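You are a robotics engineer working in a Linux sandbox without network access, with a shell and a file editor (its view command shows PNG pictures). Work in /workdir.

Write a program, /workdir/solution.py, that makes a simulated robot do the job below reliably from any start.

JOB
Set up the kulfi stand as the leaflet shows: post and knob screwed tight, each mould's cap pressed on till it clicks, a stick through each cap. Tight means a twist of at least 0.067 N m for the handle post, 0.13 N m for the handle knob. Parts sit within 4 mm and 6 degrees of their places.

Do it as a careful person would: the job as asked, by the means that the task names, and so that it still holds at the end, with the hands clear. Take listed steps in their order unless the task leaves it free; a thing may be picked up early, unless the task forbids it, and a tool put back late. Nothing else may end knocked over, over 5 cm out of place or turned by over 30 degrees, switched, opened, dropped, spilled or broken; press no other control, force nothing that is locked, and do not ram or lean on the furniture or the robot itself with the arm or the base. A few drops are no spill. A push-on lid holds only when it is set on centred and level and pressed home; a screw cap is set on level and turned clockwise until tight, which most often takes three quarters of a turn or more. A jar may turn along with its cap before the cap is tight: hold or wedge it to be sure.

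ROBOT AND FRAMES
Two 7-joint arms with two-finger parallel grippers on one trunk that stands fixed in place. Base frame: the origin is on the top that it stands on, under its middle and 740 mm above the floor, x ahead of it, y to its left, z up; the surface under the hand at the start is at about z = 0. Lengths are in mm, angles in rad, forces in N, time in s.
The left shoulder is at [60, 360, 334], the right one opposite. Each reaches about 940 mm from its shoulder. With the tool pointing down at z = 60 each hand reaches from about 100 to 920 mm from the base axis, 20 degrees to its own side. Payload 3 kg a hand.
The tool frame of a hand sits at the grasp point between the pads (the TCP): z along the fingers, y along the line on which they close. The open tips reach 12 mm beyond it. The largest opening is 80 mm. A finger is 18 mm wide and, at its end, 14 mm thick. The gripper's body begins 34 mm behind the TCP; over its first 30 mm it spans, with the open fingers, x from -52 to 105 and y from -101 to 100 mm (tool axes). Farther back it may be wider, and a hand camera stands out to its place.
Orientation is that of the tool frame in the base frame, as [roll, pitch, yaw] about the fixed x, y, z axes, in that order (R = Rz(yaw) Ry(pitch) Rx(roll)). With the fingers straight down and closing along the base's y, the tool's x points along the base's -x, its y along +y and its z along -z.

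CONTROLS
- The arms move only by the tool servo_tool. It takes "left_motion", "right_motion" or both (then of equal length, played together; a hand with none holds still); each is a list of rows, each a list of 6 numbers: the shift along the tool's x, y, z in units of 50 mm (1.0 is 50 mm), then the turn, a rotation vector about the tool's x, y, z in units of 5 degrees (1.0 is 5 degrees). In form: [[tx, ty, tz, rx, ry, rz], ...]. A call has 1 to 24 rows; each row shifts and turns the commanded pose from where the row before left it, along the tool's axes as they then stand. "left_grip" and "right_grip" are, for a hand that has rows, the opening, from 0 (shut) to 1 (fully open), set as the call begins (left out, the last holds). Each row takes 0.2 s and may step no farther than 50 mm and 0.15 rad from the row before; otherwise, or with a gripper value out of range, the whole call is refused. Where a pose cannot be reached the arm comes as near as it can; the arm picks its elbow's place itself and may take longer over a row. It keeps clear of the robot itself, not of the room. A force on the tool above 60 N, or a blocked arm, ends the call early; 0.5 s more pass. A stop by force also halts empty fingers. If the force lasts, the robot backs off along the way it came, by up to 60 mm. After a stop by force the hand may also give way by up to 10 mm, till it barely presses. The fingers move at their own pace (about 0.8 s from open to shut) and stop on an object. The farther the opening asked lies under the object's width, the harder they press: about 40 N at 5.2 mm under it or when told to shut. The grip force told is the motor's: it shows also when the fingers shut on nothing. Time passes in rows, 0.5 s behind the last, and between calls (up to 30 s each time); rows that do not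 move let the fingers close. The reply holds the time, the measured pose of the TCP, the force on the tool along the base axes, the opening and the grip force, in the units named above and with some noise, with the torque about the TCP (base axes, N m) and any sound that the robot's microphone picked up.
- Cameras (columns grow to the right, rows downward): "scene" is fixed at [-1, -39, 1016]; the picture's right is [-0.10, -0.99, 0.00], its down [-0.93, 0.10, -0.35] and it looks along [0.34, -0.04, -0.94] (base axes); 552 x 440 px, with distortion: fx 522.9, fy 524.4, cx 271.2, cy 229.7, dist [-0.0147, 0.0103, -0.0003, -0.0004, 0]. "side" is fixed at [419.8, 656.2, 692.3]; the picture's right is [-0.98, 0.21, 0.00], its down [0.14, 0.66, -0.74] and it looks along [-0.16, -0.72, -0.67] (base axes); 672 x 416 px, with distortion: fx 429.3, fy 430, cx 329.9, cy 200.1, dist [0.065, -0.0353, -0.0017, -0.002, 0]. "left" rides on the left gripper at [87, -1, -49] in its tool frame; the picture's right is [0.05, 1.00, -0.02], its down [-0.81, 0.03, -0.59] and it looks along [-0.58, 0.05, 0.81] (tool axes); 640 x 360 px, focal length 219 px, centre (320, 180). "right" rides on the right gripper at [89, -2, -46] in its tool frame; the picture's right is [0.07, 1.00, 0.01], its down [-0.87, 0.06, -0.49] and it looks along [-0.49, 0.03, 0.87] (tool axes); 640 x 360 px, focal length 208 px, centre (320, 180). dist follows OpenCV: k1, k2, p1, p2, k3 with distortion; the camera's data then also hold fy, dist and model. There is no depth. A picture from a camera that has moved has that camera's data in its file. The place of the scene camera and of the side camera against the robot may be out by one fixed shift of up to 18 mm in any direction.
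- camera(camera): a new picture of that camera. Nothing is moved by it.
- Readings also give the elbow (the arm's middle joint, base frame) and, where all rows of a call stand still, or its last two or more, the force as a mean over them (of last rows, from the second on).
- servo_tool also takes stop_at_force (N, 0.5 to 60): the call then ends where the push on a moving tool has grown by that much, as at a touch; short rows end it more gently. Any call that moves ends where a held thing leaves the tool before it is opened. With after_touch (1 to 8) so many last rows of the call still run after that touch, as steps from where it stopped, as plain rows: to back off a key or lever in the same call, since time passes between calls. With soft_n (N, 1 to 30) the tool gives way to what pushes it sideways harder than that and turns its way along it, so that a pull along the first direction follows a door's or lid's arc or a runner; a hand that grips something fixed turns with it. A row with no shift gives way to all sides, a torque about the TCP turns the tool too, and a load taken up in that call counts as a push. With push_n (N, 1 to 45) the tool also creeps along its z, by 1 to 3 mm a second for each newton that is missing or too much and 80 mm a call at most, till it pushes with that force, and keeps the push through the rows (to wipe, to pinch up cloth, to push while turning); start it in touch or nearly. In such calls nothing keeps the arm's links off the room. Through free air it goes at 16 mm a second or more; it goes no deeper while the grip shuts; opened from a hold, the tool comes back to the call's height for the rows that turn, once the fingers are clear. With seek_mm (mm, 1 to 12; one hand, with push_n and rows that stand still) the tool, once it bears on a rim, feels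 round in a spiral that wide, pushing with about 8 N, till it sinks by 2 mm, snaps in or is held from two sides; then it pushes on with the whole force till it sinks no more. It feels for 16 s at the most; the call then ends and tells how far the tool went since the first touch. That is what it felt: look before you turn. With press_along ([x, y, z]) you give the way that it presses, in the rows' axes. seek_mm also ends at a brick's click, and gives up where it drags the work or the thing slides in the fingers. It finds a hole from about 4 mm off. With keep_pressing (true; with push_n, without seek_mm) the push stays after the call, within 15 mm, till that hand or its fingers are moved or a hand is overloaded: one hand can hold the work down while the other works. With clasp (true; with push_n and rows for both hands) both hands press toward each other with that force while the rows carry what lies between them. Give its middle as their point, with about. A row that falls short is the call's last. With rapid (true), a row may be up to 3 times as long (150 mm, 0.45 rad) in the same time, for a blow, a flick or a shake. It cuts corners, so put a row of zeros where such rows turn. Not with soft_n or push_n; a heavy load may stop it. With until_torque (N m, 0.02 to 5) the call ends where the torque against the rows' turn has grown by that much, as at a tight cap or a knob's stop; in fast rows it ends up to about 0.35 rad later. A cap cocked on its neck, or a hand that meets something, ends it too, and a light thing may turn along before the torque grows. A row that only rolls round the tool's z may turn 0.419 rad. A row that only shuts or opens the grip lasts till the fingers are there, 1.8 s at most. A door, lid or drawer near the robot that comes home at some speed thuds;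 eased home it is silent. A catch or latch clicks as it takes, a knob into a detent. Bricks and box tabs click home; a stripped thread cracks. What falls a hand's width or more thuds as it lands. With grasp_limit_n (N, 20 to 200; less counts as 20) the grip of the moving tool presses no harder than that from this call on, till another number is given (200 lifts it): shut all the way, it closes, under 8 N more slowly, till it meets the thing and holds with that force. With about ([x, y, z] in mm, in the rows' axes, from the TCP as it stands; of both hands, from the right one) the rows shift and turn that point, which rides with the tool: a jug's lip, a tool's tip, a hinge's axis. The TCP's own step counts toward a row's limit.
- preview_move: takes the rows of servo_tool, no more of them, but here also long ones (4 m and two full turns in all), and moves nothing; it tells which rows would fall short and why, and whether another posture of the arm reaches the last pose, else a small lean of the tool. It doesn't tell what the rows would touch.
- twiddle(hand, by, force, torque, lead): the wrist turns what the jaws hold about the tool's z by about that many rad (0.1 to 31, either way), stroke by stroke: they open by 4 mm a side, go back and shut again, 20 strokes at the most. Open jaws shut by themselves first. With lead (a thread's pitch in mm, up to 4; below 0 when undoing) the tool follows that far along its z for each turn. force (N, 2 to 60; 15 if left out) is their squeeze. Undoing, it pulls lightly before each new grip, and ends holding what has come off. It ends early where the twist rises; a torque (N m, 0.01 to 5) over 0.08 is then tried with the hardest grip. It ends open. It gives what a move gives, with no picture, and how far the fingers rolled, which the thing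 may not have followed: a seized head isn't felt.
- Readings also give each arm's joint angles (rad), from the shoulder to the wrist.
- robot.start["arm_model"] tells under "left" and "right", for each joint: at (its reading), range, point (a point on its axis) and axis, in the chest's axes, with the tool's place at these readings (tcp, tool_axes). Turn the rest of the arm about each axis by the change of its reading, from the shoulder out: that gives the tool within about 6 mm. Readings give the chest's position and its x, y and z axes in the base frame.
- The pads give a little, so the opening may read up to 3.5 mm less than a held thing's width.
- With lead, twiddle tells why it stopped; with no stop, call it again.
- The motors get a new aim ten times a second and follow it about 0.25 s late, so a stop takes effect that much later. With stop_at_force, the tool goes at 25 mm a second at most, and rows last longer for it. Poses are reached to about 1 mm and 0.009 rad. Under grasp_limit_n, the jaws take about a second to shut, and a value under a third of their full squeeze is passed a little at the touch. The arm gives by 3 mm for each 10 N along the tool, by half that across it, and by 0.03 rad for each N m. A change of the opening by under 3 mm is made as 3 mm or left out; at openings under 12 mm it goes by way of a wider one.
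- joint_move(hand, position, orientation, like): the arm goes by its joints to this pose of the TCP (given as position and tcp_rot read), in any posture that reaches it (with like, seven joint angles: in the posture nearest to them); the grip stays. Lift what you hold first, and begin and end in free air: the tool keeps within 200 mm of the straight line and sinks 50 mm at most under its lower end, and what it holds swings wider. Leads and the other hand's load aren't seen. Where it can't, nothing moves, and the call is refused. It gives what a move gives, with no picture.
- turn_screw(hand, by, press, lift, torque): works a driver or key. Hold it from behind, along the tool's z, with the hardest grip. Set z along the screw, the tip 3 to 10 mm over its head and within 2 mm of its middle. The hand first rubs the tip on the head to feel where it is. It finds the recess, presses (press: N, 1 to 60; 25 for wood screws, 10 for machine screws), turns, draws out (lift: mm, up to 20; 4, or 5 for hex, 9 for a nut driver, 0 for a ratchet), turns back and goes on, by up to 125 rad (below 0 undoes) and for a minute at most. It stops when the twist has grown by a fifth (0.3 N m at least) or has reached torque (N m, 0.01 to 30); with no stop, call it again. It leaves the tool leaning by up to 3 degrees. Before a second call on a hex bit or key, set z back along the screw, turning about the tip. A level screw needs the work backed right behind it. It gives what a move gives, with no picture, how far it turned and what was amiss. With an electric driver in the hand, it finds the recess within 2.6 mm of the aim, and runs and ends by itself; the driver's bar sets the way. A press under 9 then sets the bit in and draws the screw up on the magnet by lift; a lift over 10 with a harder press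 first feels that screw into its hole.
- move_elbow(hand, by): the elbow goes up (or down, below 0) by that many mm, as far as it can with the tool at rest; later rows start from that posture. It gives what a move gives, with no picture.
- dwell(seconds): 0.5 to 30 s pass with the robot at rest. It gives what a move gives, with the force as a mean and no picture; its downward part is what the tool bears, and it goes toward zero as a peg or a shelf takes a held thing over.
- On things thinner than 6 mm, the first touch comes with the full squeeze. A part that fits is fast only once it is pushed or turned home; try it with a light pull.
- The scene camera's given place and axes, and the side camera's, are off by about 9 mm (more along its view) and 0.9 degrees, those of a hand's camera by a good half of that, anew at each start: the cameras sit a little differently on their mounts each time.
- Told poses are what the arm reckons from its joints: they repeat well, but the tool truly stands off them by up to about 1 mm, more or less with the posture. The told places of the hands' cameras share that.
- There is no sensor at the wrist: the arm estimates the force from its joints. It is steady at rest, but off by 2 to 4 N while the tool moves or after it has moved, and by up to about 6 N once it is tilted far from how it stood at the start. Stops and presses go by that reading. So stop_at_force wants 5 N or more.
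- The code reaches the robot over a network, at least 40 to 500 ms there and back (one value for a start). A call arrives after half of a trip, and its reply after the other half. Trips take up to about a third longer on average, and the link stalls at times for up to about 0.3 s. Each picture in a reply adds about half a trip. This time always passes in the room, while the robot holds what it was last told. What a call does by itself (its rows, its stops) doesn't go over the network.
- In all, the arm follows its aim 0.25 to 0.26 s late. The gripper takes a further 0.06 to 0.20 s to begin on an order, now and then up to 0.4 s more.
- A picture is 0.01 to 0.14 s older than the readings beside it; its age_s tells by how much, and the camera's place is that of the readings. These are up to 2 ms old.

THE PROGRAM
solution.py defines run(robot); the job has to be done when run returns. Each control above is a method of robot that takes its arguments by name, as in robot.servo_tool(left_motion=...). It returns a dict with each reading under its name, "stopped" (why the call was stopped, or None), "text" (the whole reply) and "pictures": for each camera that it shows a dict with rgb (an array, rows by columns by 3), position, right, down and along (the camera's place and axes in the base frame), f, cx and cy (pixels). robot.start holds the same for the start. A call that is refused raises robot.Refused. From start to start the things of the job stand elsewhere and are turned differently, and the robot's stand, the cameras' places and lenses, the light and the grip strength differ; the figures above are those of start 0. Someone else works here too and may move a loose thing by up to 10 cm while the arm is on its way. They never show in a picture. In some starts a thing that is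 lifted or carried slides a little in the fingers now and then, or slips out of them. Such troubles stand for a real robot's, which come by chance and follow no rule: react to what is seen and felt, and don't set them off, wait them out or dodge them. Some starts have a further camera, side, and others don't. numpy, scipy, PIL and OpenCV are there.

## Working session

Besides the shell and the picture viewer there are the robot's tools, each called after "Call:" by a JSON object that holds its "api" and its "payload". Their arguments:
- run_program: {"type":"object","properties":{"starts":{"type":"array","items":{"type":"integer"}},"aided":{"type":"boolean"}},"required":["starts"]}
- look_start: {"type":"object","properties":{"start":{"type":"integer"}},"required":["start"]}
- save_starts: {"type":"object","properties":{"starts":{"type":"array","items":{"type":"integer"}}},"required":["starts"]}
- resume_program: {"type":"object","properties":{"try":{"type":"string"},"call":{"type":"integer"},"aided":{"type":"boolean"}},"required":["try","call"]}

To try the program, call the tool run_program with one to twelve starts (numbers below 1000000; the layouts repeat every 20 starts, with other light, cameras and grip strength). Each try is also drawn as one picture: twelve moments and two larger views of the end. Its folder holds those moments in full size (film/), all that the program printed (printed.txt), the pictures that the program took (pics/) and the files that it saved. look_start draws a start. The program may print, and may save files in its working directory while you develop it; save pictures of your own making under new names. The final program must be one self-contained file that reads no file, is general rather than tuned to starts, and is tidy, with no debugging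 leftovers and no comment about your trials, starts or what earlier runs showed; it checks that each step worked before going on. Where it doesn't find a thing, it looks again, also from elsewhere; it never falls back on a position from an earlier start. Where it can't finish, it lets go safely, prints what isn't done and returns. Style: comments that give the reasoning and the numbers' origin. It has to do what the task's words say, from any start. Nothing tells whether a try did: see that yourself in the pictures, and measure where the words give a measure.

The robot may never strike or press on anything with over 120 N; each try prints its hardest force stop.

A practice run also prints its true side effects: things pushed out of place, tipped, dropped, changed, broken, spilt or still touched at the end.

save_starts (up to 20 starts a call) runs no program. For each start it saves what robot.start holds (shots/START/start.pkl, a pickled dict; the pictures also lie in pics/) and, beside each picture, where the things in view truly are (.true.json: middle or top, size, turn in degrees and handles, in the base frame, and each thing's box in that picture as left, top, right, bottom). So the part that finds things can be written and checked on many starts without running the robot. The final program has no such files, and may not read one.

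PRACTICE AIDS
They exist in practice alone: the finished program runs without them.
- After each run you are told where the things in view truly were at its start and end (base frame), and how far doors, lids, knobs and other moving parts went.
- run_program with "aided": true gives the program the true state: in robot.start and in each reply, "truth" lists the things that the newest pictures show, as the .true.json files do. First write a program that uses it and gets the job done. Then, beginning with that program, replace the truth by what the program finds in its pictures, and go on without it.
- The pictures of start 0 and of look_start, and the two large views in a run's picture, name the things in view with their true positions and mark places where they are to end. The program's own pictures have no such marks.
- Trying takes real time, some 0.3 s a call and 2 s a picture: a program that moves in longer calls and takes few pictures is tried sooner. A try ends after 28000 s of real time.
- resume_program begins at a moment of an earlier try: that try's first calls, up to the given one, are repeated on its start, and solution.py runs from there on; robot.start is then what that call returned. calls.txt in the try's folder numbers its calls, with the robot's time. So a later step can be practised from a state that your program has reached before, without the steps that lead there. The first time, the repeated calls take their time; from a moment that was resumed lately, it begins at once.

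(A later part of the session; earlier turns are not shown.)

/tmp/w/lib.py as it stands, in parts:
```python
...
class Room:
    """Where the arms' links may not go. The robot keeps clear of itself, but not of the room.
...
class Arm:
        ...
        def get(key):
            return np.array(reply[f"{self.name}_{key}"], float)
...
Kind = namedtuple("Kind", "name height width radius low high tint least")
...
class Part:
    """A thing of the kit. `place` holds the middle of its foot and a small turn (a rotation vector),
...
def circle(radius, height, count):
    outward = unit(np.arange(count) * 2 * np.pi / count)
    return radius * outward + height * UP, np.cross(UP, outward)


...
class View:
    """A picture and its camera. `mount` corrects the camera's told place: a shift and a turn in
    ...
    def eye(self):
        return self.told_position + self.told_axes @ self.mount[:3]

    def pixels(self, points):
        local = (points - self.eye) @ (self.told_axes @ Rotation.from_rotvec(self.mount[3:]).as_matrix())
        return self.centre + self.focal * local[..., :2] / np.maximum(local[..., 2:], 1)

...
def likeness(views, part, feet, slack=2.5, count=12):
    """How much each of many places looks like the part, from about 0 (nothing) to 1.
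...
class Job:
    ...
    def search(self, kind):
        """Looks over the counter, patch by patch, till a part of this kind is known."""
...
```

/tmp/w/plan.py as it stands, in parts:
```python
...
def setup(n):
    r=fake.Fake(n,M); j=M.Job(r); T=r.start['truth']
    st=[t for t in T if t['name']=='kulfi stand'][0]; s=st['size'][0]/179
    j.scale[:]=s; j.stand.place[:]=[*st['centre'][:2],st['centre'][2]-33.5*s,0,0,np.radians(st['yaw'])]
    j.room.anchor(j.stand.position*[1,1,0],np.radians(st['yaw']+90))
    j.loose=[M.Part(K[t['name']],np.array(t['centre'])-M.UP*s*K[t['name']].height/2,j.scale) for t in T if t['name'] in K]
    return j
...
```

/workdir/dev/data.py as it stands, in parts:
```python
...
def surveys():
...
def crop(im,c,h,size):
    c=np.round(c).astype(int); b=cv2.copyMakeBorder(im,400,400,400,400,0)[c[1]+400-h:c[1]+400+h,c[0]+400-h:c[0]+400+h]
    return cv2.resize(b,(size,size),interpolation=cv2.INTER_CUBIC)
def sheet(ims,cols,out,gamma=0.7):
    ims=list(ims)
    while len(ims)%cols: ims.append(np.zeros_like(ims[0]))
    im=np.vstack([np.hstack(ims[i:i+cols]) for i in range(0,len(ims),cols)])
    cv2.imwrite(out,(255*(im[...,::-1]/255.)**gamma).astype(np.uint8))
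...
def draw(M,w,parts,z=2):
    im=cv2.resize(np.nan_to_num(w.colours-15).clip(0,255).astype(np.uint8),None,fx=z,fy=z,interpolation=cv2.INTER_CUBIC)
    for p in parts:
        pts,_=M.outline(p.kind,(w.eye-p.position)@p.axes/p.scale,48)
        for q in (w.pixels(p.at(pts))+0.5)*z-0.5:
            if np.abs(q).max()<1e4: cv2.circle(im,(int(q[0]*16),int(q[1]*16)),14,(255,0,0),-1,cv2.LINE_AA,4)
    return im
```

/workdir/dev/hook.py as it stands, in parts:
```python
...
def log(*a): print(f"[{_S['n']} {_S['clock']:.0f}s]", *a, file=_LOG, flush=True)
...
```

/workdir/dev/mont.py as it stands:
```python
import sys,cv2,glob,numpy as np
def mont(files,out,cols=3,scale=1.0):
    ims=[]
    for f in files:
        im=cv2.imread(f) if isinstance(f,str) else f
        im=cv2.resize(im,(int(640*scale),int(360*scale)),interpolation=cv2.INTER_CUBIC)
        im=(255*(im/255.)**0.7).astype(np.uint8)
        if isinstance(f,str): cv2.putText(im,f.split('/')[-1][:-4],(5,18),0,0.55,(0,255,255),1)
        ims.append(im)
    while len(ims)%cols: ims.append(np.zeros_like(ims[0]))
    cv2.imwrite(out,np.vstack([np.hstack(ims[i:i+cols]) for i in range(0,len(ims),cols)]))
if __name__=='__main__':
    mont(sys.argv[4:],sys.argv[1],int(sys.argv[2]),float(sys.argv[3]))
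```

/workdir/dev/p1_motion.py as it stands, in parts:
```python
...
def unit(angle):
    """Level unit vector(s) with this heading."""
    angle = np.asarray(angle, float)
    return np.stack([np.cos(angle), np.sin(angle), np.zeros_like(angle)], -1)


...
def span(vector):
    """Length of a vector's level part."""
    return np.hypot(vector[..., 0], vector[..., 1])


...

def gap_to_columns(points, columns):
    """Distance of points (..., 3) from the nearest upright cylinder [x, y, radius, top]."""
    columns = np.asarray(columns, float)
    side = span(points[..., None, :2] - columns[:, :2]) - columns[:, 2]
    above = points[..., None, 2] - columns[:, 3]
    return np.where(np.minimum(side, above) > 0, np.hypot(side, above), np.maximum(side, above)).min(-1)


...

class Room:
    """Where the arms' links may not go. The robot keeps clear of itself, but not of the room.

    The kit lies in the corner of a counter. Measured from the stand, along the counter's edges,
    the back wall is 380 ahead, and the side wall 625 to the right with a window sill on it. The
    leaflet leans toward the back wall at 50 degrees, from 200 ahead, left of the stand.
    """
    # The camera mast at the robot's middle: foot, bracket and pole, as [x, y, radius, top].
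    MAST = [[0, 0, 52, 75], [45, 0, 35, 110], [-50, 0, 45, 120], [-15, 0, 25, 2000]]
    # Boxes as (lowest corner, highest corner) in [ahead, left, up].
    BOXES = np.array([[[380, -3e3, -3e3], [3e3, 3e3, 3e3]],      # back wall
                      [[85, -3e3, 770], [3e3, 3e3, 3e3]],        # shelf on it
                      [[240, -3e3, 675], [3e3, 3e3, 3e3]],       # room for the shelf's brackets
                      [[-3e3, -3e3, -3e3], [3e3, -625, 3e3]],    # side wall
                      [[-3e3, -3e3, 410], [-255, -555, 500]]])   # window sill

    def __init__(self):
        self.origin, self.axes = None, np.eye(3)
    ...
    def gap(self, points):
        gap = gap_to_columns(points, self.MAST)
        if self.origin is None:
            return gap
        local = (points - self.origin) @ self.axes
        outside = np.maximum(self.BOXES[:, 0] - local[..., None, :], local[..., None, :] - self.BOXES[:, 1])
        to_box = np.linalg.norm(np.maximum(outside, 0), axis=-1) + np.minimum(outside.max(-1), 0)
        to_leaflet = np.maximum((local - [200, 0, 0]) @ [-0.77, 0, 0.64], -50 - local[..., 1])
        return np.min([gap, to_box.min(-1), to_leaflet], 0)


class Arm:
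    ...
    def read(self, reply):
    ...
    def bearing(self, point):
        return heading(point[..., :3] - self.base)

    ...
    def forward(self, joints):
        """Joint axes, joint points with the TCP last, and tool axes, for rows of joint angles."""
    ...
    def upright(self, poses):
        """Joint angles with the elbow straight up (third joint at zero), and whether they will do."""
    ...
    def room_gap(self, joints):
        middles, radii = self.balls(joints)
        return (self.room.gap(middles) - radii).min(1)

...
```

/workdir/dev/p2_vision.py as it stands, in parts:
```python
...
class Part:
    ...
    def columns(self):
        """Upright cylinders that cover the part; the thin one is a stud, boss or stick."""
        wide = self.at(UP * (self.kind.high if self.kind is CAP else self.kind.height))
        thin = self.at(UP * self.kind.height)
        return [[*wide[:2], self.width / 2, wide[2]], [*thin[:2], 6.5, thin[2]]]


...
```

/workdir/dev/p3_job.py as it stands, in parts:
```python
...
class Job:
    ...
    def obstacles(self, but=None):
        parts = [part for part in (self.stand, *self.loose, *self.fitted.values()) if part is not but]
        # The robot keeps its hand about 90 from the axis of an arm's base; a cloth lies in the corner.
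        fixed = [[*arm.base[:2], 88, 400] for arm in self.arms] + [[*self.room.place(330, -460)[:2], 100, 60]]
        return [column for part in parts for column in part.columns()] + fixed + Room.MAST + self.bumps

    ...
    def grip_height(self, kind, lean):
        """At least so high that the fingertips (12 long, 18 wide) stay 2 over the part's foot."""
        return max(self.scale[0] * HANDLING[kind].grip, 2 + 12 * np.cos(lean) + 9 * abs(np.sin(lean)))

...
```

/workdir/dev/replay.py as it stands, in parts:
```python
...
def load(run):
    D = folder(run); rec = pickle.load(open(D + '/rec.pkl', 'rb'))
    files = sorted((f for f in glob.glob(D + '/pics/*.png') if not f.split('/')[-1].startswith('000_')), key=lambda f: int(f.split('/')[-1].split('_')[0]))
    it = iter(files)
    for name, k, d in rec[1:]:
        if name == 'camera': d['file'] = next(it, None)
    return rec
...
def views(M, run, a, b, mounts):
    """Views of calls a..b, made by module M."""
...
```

View /workdir/v/a.png

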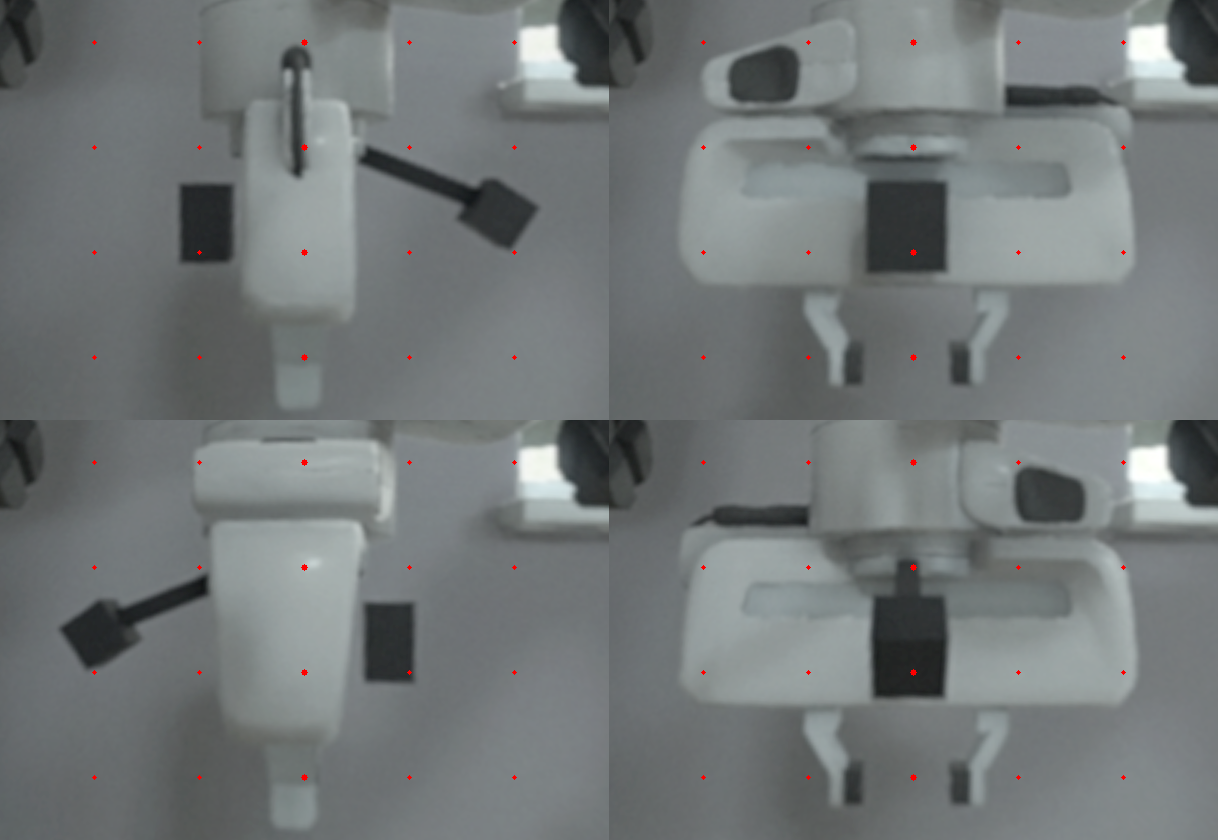

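```bash
cd /workdir; python3 - <<'EOF'
import re
for l in open('runs/030_start15/log.txt'):
    m=re.search(r'\[-26\.\s+73\.\s+11\.\s+(\S+)\s+(\S+)\s*\].*?row ([\d, ]+)\(',l)
    if m:
        rows=set(map(int,m[3].replace(',',' ').split())); k=24
        while k in rows: k-=1
        print(f'({m[1]},{m[2]}):{24-k}',end=' ')
EOF
echo; grep -n " 1.[0-9]* *0.9 *\]" runs/030_start15/log.txt | cut -c1-400
```

```text
(-5.53,-0.6):13 (-5.18,-0.6):13 (-4.83,-0.6):12 (-4.48,-0.6):11 (-4.13,-0.6):10 (-3.78,-0.6):9 (-5.53,-0.45):11 (-5.18,-0.45):20 (-4.83,-0.45):12 (-4.48,-0.45):8 (-4.13,-0.45):10 (-5.53,-0.3):20 (-5.18,-0.3):20 (-4.83,-0.3):11 (-4.48,-0.3):7 (-4.13,-0.3):10 (-5.18,0.):20 (-4.83,0.):19 (-4.48,0.):19 (-4.13,0.):19 (-3.78,0.):18 (-3.43,0.):17 (-3.08,0.):16 (-2.73,0.):4 (-2.39,0.):4 (-2.04,0.):3 (-1.69,0.):3 (-1.34,0.):2 (-0.99,0.):1 (-0.64,0.):0 (-0.29,0.):0 (0.06,0.):7 (-2.73,0.3):8 (-2.39,0.3):7 (-2.04,0.3):8 (-1.69,0.3):7 (-1.34,0.3):5 (-0.99,0.3):4 (-2.73,0.45):17 (-2.39,0.45):16 (-2.04,0.45):12 (-1.69,0.45):10 (-1.34,0.45):7 (-0.99,0.45):7 (-3.08,0.6):0 (-2.73,0.6):18 (-2.39,0.6):17 (-2.04,0.6):15 (-1.69,0.6):11 (-1.34,0.6):9 (-0.99,0.6):10 (-0.64,0.6):9 (-3.08,0.75):1 (-2.73,0.75):11 (-2.39,0.75):17 (-2.04,0.75):16 (-1.69,0.75):13 (-1.34,0.75):11 (-0.99,0.75):11 (-0.64,0.75):10 (-3.08,0.9):10 (-2.73,0.9):19 (-2.39,0.9):18 (-2.04,0.9):16 (-1.69,0.9):16 (-1.34,0.9):14 (-0.99,0.9):12 (-0.64,0.9):10 (-3.08,1.05):10 (-2.73,1.05):19 (-2.39,1.05):18 (-2.04,1.05):18 (-1.69,1.05):18 (-1.34,1.05):17 (-0.99,1.05):12 (-0.64,1.05):10 (-3.08,1.2):20 (-2.73,1.2):19 (-2.39,1.2):20 (-2.04,1.2):19 (-1.69,1.2):11 (-1.34,1.2):16 (-0.99,1.2):13 (-0.64,1.2):10 
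```

```bash
cd /tmp/w; cat > t.py <<'EOF'
import sys; sys.path.insert(0,'/workdir/dev')
import numpy as np, replay, data, lib as M, time
np.set_printoptions(precision=2,suppress=True,linewidth=200)
mounts=dict(right=np.array([-0.81,-2.32,4.08,0.58/57,0.31/57,-0.24/57]),left=np.array([-1.66,6.44,-0.39,-0.29/57,0.33/57,0.12/57]))
s=np.array([0.989])
V=replay.views(M,'029_start7',441,491,mounts); V=[v for v in V if v.eye[1]>60]
print([(v.n,v.eye) for v in V])
for foot in ([348.3,212.3,4],[422.5,280.6,4],[251,125.6,4]):
  for tint in ((-1,-0.5,0),(1,0.5,0)):
    res=[]
    for r in np.arange(7,21,1.):
        for h in np.arange(16,50,2.):
            K=M.Kind('s',h,2*r,r,h,h,tint,0.3); res.append((M.likeness(V,M.Part(K,foot,s),np.array([foot]),1.5,24)[0].round(2),r,h))
    print(foot,tint,np.array(sorted(res)[::-1][:3]).tolist())
data.sheet([data.draw(M,v,[],1) for v in V[:2]],2,'/workdir/v/a.png')
EOF
python3 t.py
```

```text
[(444, array([448.73, 255.9 , 274.13])), (448, array([367.93, 177.21, 273.94])), (451, array([477.78, 127.75, 273.87])), (456, array([374.12, 214.3 , 198.97])), (484, array([462.37, 162.62, 272.79])), (487, array([369.89,  98.76, 273.85]))]
[348.3, 212.3, 4] (-1, -0.5, 0) [[0.08, 19.0, 20.0], [0.07, 20.0, 22.0], [0.07, 20.0, 20.0]]
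[348.3, 212.3, 4] (1, 0.5, 0) [[0.06, 20.0, 42.0], [0.05, 20.0, 48.0], [0.05, 20.0, 44.0]]
[422.5, 280.6, 4] (-1, -0.5, 0) [[0.99, 14.0, 22.0], [0.97, 15.0, 22.0], [0.97, 14.0, 24.0]]
[422.5, 280.6, 4] (1, 0.5, 0) [[0.35, 19.0, 20.0], [0.34, 19.0, 22.0], [0.34, 18.0, 20.0]]
[251, 125.6, 4] (-1, -0.5, 0) [[0.14, 10.0, 18.0], [0.12, 10.0, 16.0], [0.12, 7.0, 24.0]]
[251, 125.6, 4] (1, 0.5, 0) [[0.1, 15.0, 22.0], [0.1, 13.0, 26.0], [0.09, 17.0, 16.0]]
```

View /workdir/v/a.png

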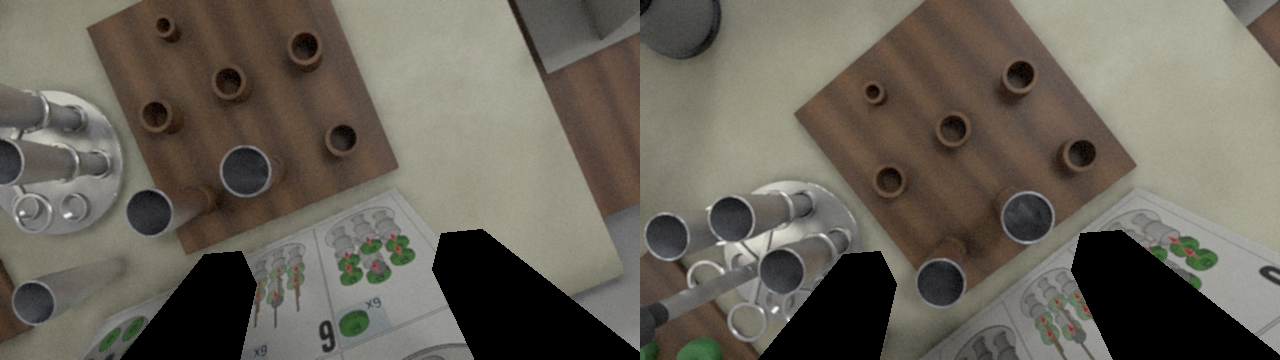

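```bash
cd /workdir/runs; for d in 027* 028* 029*; do echo $d $(stat -c %y $d/solution.py | cut -c12-19) $(ls -tr $d/pics/*.png | head -1 | xargs stat -c %y | cut -c12-19) $(stat -c %y $d/film.png | cut -c12-19) $(tail -1 $d/calls.txt); done; stat -c %y ../dev/survey0.py; df -h /workdir | tail -1; du -sh 029*
```

```text
027_start26 07:13:59 00:00:00 00:00:00 87 108.0 s camera
027_start35 07:13:59 00:00:00 00:00:00 80 95.6 s camera
028_start20 08:00:10 00:00:00 00:00:00 86 87.7 s camera
028_start21 07:59:40 00:00:00 00:00:00 86 87.8 s camera
028_start22 08:00:12 00:00:00 00:00:00 90 86.3 s camera
028_start24 07:59:39 00:00:00 00:00:00 96 132.9 s camera
028_start25 08:00:47 00:00:00 00:00:00 88 116.5 s camera
028_start27 08:00:41 00:00:00 00:00:00 86 109.3 s camera
028_start28 08:00:12 00:00:00 00:00:00 91 95.0 s camera
028_start30 07:59:39 00:00:00 00:00:00 92 106.5 s camera
028_start31 07:59:40 00:00:00 00:00:00 92 100.8 s camera
028_start32 08:00:12 00:00:00 00:00:00 88 118.5 s camera
029_start7 08:35:46 00:00:00 00:00:00 818 1082.7 s servo_tool
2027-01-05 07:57:03.407046341 +0000
/dev/vda        252G  2.1G   80G   3% /
59M	029_start7
```

```bash
cd /tmp/w; cat > t.py <<'EOF'
import sys; sys.path.insert(0,'/workdir/dev')
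import numpy as np, replay, data, lib as M, cv2, pickle
np.set_printoptions(precision=0,suppress=True,linewidth=200)
S=data.surveys(); C=[]
for n,(d,T) in S.items():
    for v in d:
        p=v['pic']; V=M.View(p,np.zeros(6)); q=V.pixels(np.array([[0,0,0],[0,0,130.]]))
        if (np.abs(q-V.centre)<V.centre-25).all(): C.append((np.linalg.norm(V.eye-[0,0,60]),n,p))
C.sort(key=lambda c:c[0]); print(len(C),[(c[1],np.array(c[2]['position'])) for c in C[:14]])
P=[c[2] for c in C if c[1]==35][:2]+[C[k][2] for k in (0,len(C)//2)]+[pickle.load(open(f'/workdir/shots/{n}/start.pkl','rb'))['pictures']['side'] for n in (2,6)]
ims=[]
for p in P:
    V=M.View(p,np.zeros(6)); c=V.pixels(np.array([0,0,50.])); h=int(125*V.focal/((np.array([0,0,50])-V.eye)@V.told_axes[:,2])); im=data.crop(p['rgb'],c,h,420)
    for x,y,r,t in M.Room.MAST[:3]+[[0,0,52,-5],[-15,0,25,160]]:
        for q in V.pixels(M.circle(r,t,24)[0]+[x,y,0]): cv2.circle(im,tuple(((q-c.round()+h+0.5)*210/h).astype(int).tolist()),1,(255,0,0),-1)
    ims.append(im)
data.sheet(ims,3,'/workdir/v/a.png')
EOF
python3 t.py
```

```text
39 [(28, array([157.,   6., 324.])), (32, array([140., 124., 325.])), (25, array([169., 190., 321.])), (31, array([ 201., -103.,  347.])), (20, array([148., 213., 329.])), (24, array([ 225., -107.,  345.])), (25, array([193., 143., 354.])), (30, array([195., 146., 355.])), (25, array([271.,  71., 322.])), (31, array([194., 143., 358.])), (21, array([198., 145., 357.])), (24, array([194., 144., 360.])), (28, array([198., 149., 357.])), (35, array([200., 148., 357.]))]
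```

View /workdir/v/a.png

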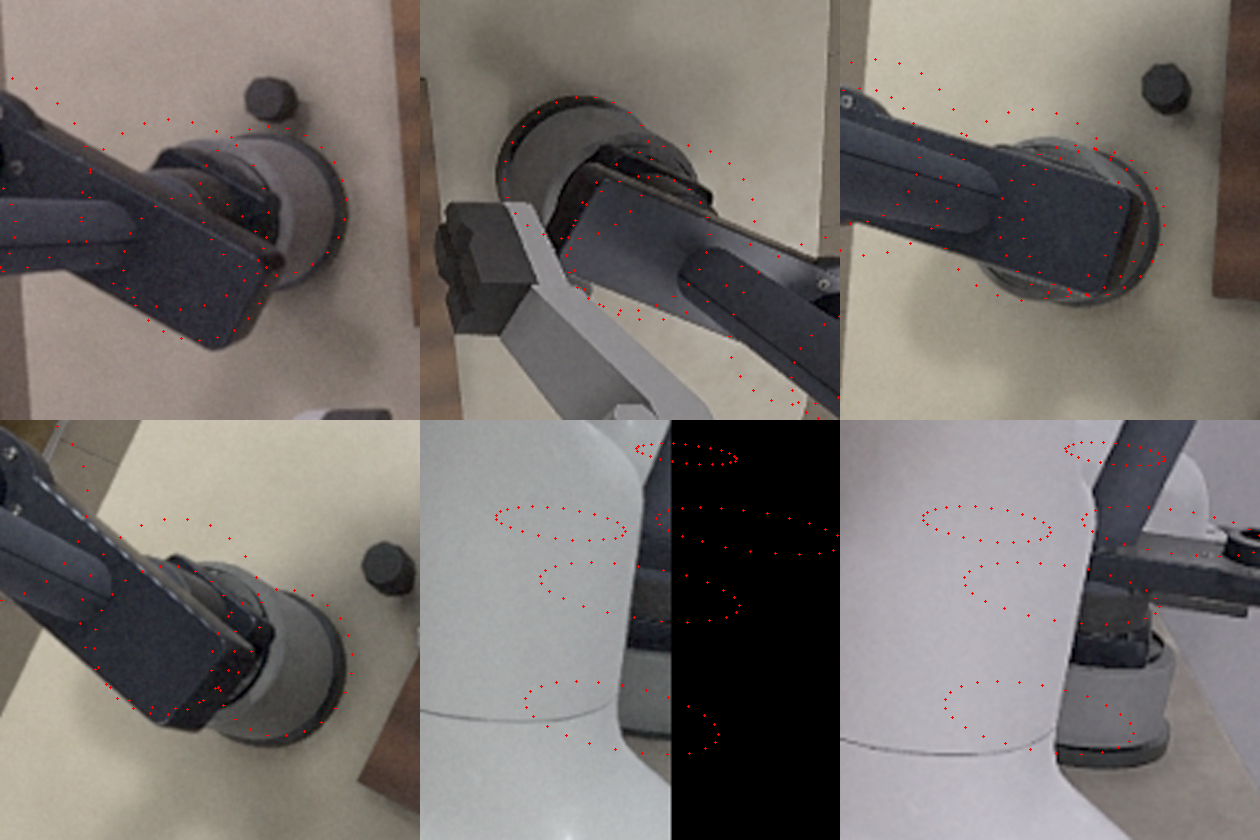

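```bash
cd /tmp/w; cat > t.py <<'EOF'
import sys; sys.path.insert(0,'/workdir/dev')
import numpy as np, replay, data, lib as M, cv2, pickle
np.set_printoptions(precision=0,suppress=True,linewidth=200)
ims=[]
for n in range(20):
    s=pickle.load(open(f'/workdir/shots/{n}/start.pkl','rb'))['pictures']; print(n,np.array(s['scene']['position']),end='; ')
for n,c in ((3,'side'),(8,'side'),(10,'side'),(15,'side'),(16,'side'),(7,'side'),(15,'scene'),(8,'scene'),(6,'scene')):
    p=pickle.load(open(f'/workdir/shots/{n}/start.pkl','rb'))['pictures'][c]; V=M.View(p,np.zeros(6)); im=p['rgb'].copy()
    for z in range(100,1000,50):
        for x,col in ((-15,(255,0,0)),(-0.25*(z-100),(0,255,0))):
            cv2.circle(im,tuple(V.pixels(np.array([x,0,z])).round().astype(int).tolist()),2,col,-1)
    ims.append(cv2.resize(im,(426,300),interpolation=cv2.INTER_AREA))
data.sheet(ims,3,'/workdir/v/a.png')
EOF
python3 t.py
```

```text
0 [  -1.  -39. 1016.]; 1 [  39. -130. 1003.]; 2 [ -21. -152. 1084.]; 3 [  67.  -91. 1064.]; 4 [  -7.  -48. 1100.]; 5 [  70.  -64. 1073.]; 6 [ 135.   66. 1071.]; 7 [ -96. -150. 1054.]; 8 [-92.  -8. 860.]; 9 [ -58. -112. 1001.]; 10 [  69.   48. 1032.]; 11 [ -12.  -44. 1012.]; 12 [   5.  -83. 1063.]; 13 [  12.  -85. 1045.]; 14 [  35.  -46. 1048.]; 15 [  88. -192. 1073.]; 16 [ 193.  -17. 1113.]; 17 [  74.  -60. 1029.]; 18 [  -5. -149. 1059.]; 19 [-139.  -68. 1290.]; 
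```

View /workdir/v/a.png

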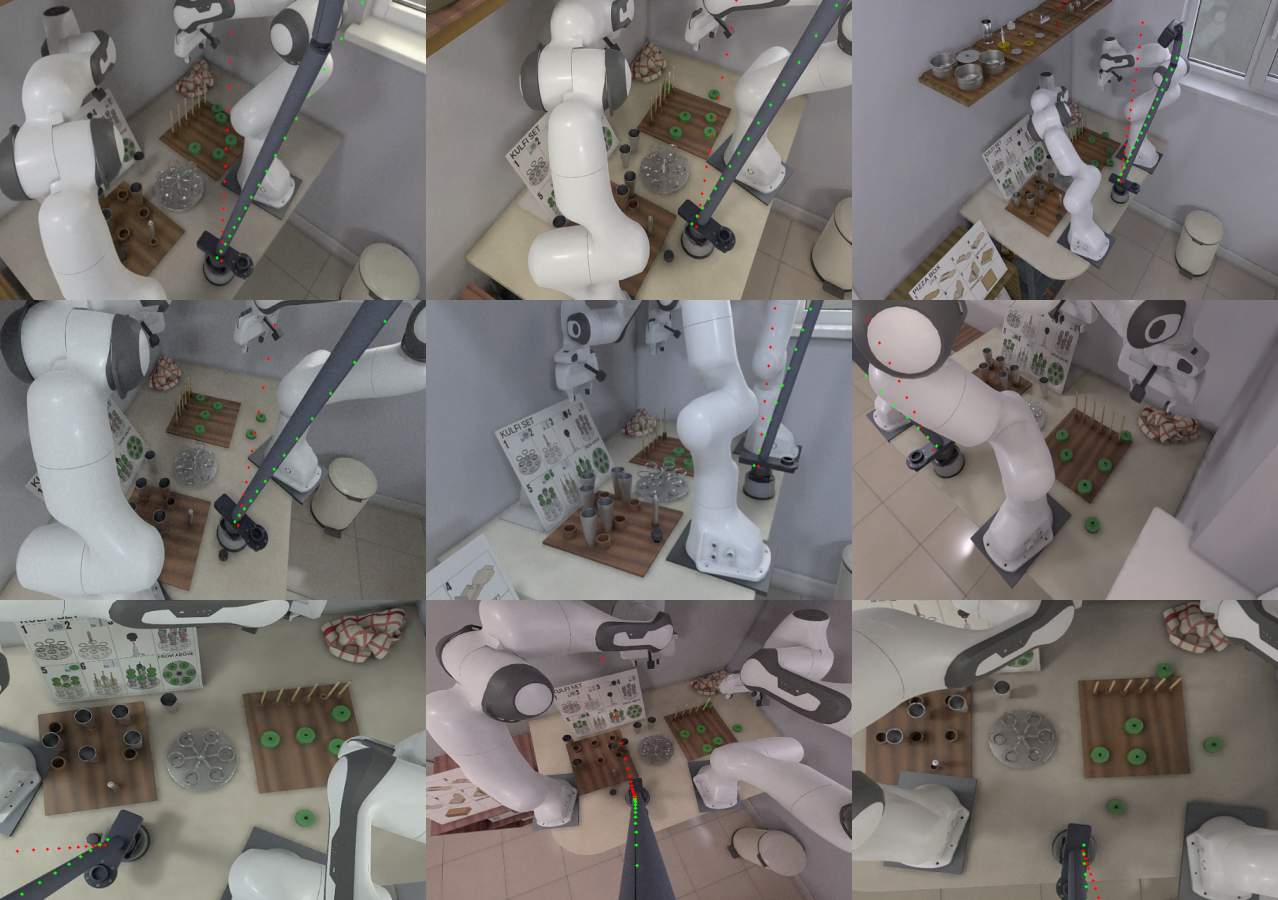

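```bash
cd /workdir/dev; mkdir -p old; cp p1_motion.py p2_vision.py p3_job.py old/; python3 - <<'EOF'
s=open('p1_motion.py').read()
a=s.index('def gap_to_columns'); b=s.index('class Room:')
s=s[:a]+'''def corner_gap(side, above):
    """Distance from a thing, given how far beside it and how far over its top; below 0 inside it."""
    return np.where(np.minimum(side, above) > 0, np.hypot(side, above), np.maximum(side, above))


def gap_to_columns(points, columns):
    """Distance of points (..., 3) from the nearest upright cylinder [x, y, radius, top]."""
    columns = np.asarray(columns, float)
    return corner_gap(span(points[..., None, :2] - columns[:, :2]) - columns[:, 2],
                      points[..., None, 2] - columns[:, 3]).min(-1)


def hand_rods(opening):
    """The hand's underside as rods along its y: [x, z, inner |y|, outer |y|], 2.5 apart.
    The outlines were measured in pictures that one hand took of the other."""
    half = opening / 2
    outlines = [(half, half + 14, [(-9, -6), (-9, 12), (9, 12), (9, -6)]),                   # fingertips
                (half, half + 19, [(-10, -20), (-10, -6), (10, -6), (10, -20)]),
                (half, half + 28, [(-11, -34), (-11, -20), (11, -20), (11, -34)]),
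                (0, 103, [(-31, -110), (-19, -34), (19, -34), (31, -110)]),                  # body
                (0, 95, [(-35, -150), (-35, -110), (35, -110), (35, -150)]),                 # wrist
                (0, 28, [(-44, -150), (-44, -110), (44, -110), (44, -150)]),
                (0, 18, [(-54, -84), (-54, -45), (-22, -45)]),                               # box on its back
                (0, 7, [(27, -90), (78, -68)]),                                              # camera's bracket
                (0, 16, [(71, -65), (98, -48), (112, -71), (88, -88)])]                      # camera
    return np.array([[*point, inner, outer] for inner, outer, corners in outlines for a, b in zip(corners, corners[1:])
                     for point in np.linspace(a, b, int(span(np.subtract(a, b)) / 2.5) + 2)])


def clearance(poses, opening, columns):
    """The least gap between the hand and the columns, for each pose."""
    (x, z, inner, outer), columns = hand_rods(opening).T[:, :, None], np.array(columns, float)
    gaps = []
    for pose in poses:
        near = columns[span(columns - pose[:4]) - columns[:, 2] < 170]
        offset, (cos, sin, _) = near[:, :2] - pose[:2], unit(pose[4])
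        ahead, aside = offset @ unit(pose[3])[:2], np.abs(offset @ unit(pose[3] + np.pi / 2)[:2])
        side = np.hypot(ahead + x * cos + z * sin, aside - np.clip(aside, inner, outer)) - near[:, 2]
        gaps.append(corner_gap(side, pose[2] + x * sin - z * cos - near[:, 3]).min(initial=99))
    return np.array(gaps)


'''+s[b:]
s=s.replace('''    # The camera mast at the robot's middle: foot, bracket and pole, as [x, y, radius, top].
    MAST = [[0, 0, 52, 75], [45, 0, 35, 110], [-50, 0, 45, 120], [-15, 0, 25, 2000]]
''','''    # The camera mast at the robot's middle, as [x, y, radius, top]: its foot, its plate, and the
    # low end of its pole, which leans back by 1 in 4.
    MAST = [[0, 0, 51, 60], *([x, 0, 33, 115] for x in range(-90, 51, 20)), [-15, 0, 30, 220]]
''')
s=s.replace('''        gap = gap_to_columns(points, self.MAST)
''','''        to_pole = np.hypot(points[..., 0] + (points[..., 2] - 100) / 4, points[..., 1]) - 25
        gap = np.minimum(gap_to_columns(points, self.MAST), to_pole)
''')
open('p1_motion.py','w').write(s)
s=open('p2_vision.py').read()
s=s.replace("[*thin[:2], 6.5, thin[2]]]","[*thin[:2], min(self.width / 2, 7), thin[2]]]")
open('p2_vision.py','w').write(s)
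EOF
./build; cd /tmp/w; cat > t.py <<'EOF'
from plan import *
j=setup(15); arm=j.left
j.loose=[p for p in j.loose if p.kind is not M.POST]
p=[p for p in j.loose if p.kind is M.KNOB][0]; cols=j.obstacles(p)
for arm in j.arms:
  for lean in (-0.45,-0.3,0,0.3,0.45,0.6,0.75,0.9):
    poses=np.array([[*(p.position+j.grip_height(M.KNOB,lean)*M.UP),arm.bearing(p.position)+t,lean] for t in np.radians(np.arange(-210,211,5))])
    g=M.clearance(poses,p.width+10,cols); poses=poses[g>2]
    if len(poses):
        q,ok=arm.upright(poses); e=np.linalg.norm(arm.forward(q)[1][:,7]-poses[:,:3],axis=1); te=np.minimum(q-arm.limits[:,0],arm.limits[:,1]-q).min(1); rg=arm.room_gap(q)
        for k in np.flatnonzero((e<2)&(te>0)&(rg>-15)): print(arm.name,poses[k,3:],g[g>2][k].round(1),q[k],rg[k].round())
EOF
python3 t.py
```

```text
1244 /tmp/w/lib.py
left [-4.74  0.9 ] 6.2 [ 2.04  0.36  0.    2.96 -2.75  1.06  0.09] 14.0
left [-4.65  0.9 ] 8.4 [ 2.08  0.36  0.    2.95 -2.63  1.04  0.1 ] 14.0
left [-4.57  0.9 ] 10.2 [ 2.12  0.36  0.    2.93 -2.51  1.02  0.11] 14.0
left [-4.48  0.9 ] 12.1 [ 2.15  0.36  0.    2.91 -2.4   0.99  0.11] 14.0
left [-4.39  0.9 ] 13.3 [ 2.17  0.37  0.    2.89 -2.29  0.97  0.11] 14.0
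left [-4.31  0.9 ] 12.6 [ 2.19  0.37  0.    2.87 -2.18  0.95  0.1 ] 14.0
left [-4.22  0.9 ] 10.7 [ 2.2   0.37  0.    2.85 -2.07  0.94  0.09] 14.0
left [-4.13  0.9 ] 7.7 [ 2.21  0.38  0.    2.83 -1.96  0.92  0.08] 12.0
right [ 4.56 -0.45] 3.9 [ 1.73  0.53  0.    2.24  0.19  0.81 -2.99] 5.0
right [ 4.65 -0.45] 6.8 [ 1.74  0.54  0.    2.23  0.14  0.82 -3.03] 1.0
right [ 4.73 -0.45] 9.2 [ 1.75  0.54  0.    2.23  0.09  0.82 -3.06] -2.0
right [ 4.82 -0.45] 10.1 [ 1.76  0.54  0.    2.22  0.05  0.83 -3.1 ] -6.0
right [ 4.91 -0.45] 8.8 [ 1.77  0.54  0.    2.22  0.    0.83 -3.14] -9.0
right [ 5.   -0.45] 7.4 [ 1.78  0.54  0.    2.22 -0.05  0.83 -3.18] -12.0
right [1.42 0.9 ] 2.3 [1.68 0.77 0.   1.85 0.21 1.4  0.13] 13.0
right [1.51 0.9 ] 5.1 [1.7  0.78 0.   1.84 0.15 1.41 0.1 ] 13.0
right [1.59 0.9 ] 7.5 [1.72 0.78 0.   1.83 0.1  1.42 0.07] 13.0
right [1.68 0.9 ] 9.4 [1.74 0.79 0.   1.82 0.05 1.43 0.03] 5.0
right [1.77 0.9 ] 11.3 [1.77 0.79 0.   1.82 0.   1.43 0.  ] -2.0
right [1.85 0.9 ] 13.3 [ 1.79  0.79  0.    1.82 -0.05  1.43 -0.03] -10.0
```

```bash
cd /workdir; sed -n 118,129p runs/029_start7/log.txt | sed 's/  */ /g' | cut -c1-200; cd /tmp/w; cat > /workdir/dev/calls.py <<'EOF'
import sys; sys.path.insert(0,'/workdir/dev')
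import numpy as np, replay
np.set_printoptions(precision=2,suppress=True,linewidth=250)
run,a,b=sys.argv[1],int(sys.argv[2]),int(sys.argv[3]); n=0
for name,k,d in replay.load(run)[1:]:
    if isinstance(d,str): continue
    n+=1
    if a<=n<=b:
        h=k.get('hand') or k.get('camera') or ('left' if 'left_motion' in k else 'right')
        if name=='camera': print(n,'camera',d['file'].split('/')[-1])
        elif name=='preview_move': print(n,'preview',d['text'][-150:].replace('\n',' ') if 'short' in d['text'] else '')
        else: print(n,name[:5],h[0],len(k.get(h+'_motion',[])),*[f'{x[-4:]}={v:.2f}' for x,v in k.items() if isinstance(v,(int,float))],'p',d[h+'_position'],'F',d[h+'_ft_force'],'o',d[h+'_opening'],d[h+'_finger_force'],*(['q',np.array(d[h+'_joint angles'])] if len(sys.argv)>4 else []),'STOP' if d['stopped'] else '',d.get('heard',''))
EOF
python3 /workdir/dev/calls.py 029_start7 534 556
```

```text
[520 728s] < track_stand (V,V) = 0.62 [320.1 -59.99 -2.62 8.47] err[ 0.1 -1. 1.5]
[520 728s] > add mould 0
[532 744s] < nearest mould [466.28 -38.03 -2.64] = [465.43 -38.14 -3.75 0. 0. 0. ] 0.99 err[-0.6 -0.1 0.3]
[534 744s] < choose_grasp right mould[465.43 -38.14 -3.75] (V,V,V) = ([465.43 -38.14 77.37 0.67 0.45],True)
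[543 756s] < take mould 0 = open 40.6 w 41.6 held [-35.33 0. 72.89 0. 0. 0. ]
[548 761s] < track_stand (V) = 0.98 [319.24 -60. -2.62 8.35] err[-0.8 -1. 1.5]
[550 763s] < track_stand (V) = 0.55 [319.44 -59.63 -2.62 8.48] err[-0.6 -0.6 1.5]
[551 764s] < bring right = (5,[ 358.1 -106.79 85.97 0.31 0.45]) held [-33.79 -0.02 72.72 0.11 0.16 0.05]
[552 768s] stopped: stopped in row 16 (right hand): the force on the tool changed by as much as was asked; the commanded pose now 
[552 768s] < lower right [ 358.1 -106.79 85.97 0.31 0.45] 8 = -0.77
[560 776s] < track_stand (V,V) = 4.49 [315.73 -57.26 -2.62 8.56] err[-0.3 -0.3 1.5]
[560 776s] > add cap 0
534 preview 
535 preview 
536 servo r 6 grip=0.68 p [466.6, -38.3, 108.3] F [-0.3, 0.7, -2.0] o 55.1 0.0  
537 camera 586_right.png
538 servo r 2 p [464.4, -38.3, 100.2] F [-0.2, 1.3, -1.3] o 55.1 0.1  
539 servo r 2 p [466.1, -38.0, 100.5] F [-0.8, 1.1, -1.7] o 55.1 0.1  
540 servo r 2 p [465.0, -38.2, 100.3] F [-0.4, 1.4, -1.8] o 55.1 0.1  
541 servo r 5 orce=7.00 p [465.3, -37.8, 77.1] F [-0.3, 1.4, -0.9] o 55.1 0.1  
542 servo r 1 grip=0.00 p [465.1, -38.0, 77.1] F [-0.1, 1.2, -1.0] o 40.6 64.6  
543 servo r 4 p [465.8, -38.2, 121.9] F [0.1, -0.8, -3.4] o 40.6 64.4  
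544 servo r 6 p [465.7, -38.0, 252.0] F [0.1, 0.3, -4.0] o 40.6 64.5  
545 preview 
546 preview 
547 servo r 7 p [357.3, -107.1, 251.6] F [-0.1, 1.2, -3.8] o 40.6 64.5  
548 camera 598_right.png
549 servo r 6 p [357.8, -106.9, 147.2] F [-0.5, 1.3, -1.5] o 40.6 64.6  
550 camera 600_right.png
551 servo r 2 p [357.9, -106.8, 141.8] F [-0.1, 0.7, -1.0] o 40.6 65.4  
552 servo r 18 orce=7.00 p [358.3, -106.5, 85.2] F [0.0, 1.0, -0.5] o 40.6 64.7 STOP 
553 servo r 1 grip=0.58 p [358.3, -106.5, 85.1] F [0.1, 1.1, -1.0] o 46.5 0.0  
554 servo r 4 p [358.4, -106.8, 130.2] F [0.4, 1.0, -3.2] o 46.5 0.1  
555 preview 
556 servo r 10 grip=1.00 p [310.7, 27.4, 185.0] F [-0.8, 0.0, -2.8] o 79.9 0.0  
```

```bash
cd /workdir; P=runs/029_start7/pics; ls $P | grep png | sed -n '/586_/,+5p'; python3 dev/mont.py v/a.png 2 1.0 $P/598_right.png $P/600_right.png $(ls $P/*.png | sed -n '/600_/,+2p' | tail -2); cd /tmp/w; python3 - <<'EOF'
import sys; sys.path.insert(0,'/workdir/dev')
import replay; n=0
for name,k,d in replay.load('029_start7')[1:]:
    n+=1
    if name=='camera' and 545<n<565: print(n,[(t['centre'],t.get('tilt')) for t in d['truth'] if t['name'] in('kulfi stand','kulfi mould')][:3])
EOF
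```

```text
586_right.png
598_right.png
600_right.png
607_right.png
610_right.png
613_right.png
548 [([320.0, -59.0, 29.0], 0), ([282.0, -12.0, 46.0], 0), ([358.0, -107.0, 212.0], 1)]
550 [([320.0, -59.0, 29.0], 0), ([282.0, -12.0, 46.0], 0), ([358.0, -107.0, 108.0], 0)]
557 [([316.0, -57.0, 29.0], 0), ([278.0, -9.0, 46.0], 0), ([355.0, -105.0, 46.0], 0)]
560 [([316.0, -57.0, 29.0], 0), ([278.0, -9.0, 46.0], 0), ([355.0, -105.0, 46.0], 0)]
563 [([316.0, -57.0, 29.0], 0), ([278.0, -9.0, 46.0], 0), ([355.0, -105.0, 46.0], 0)]
```

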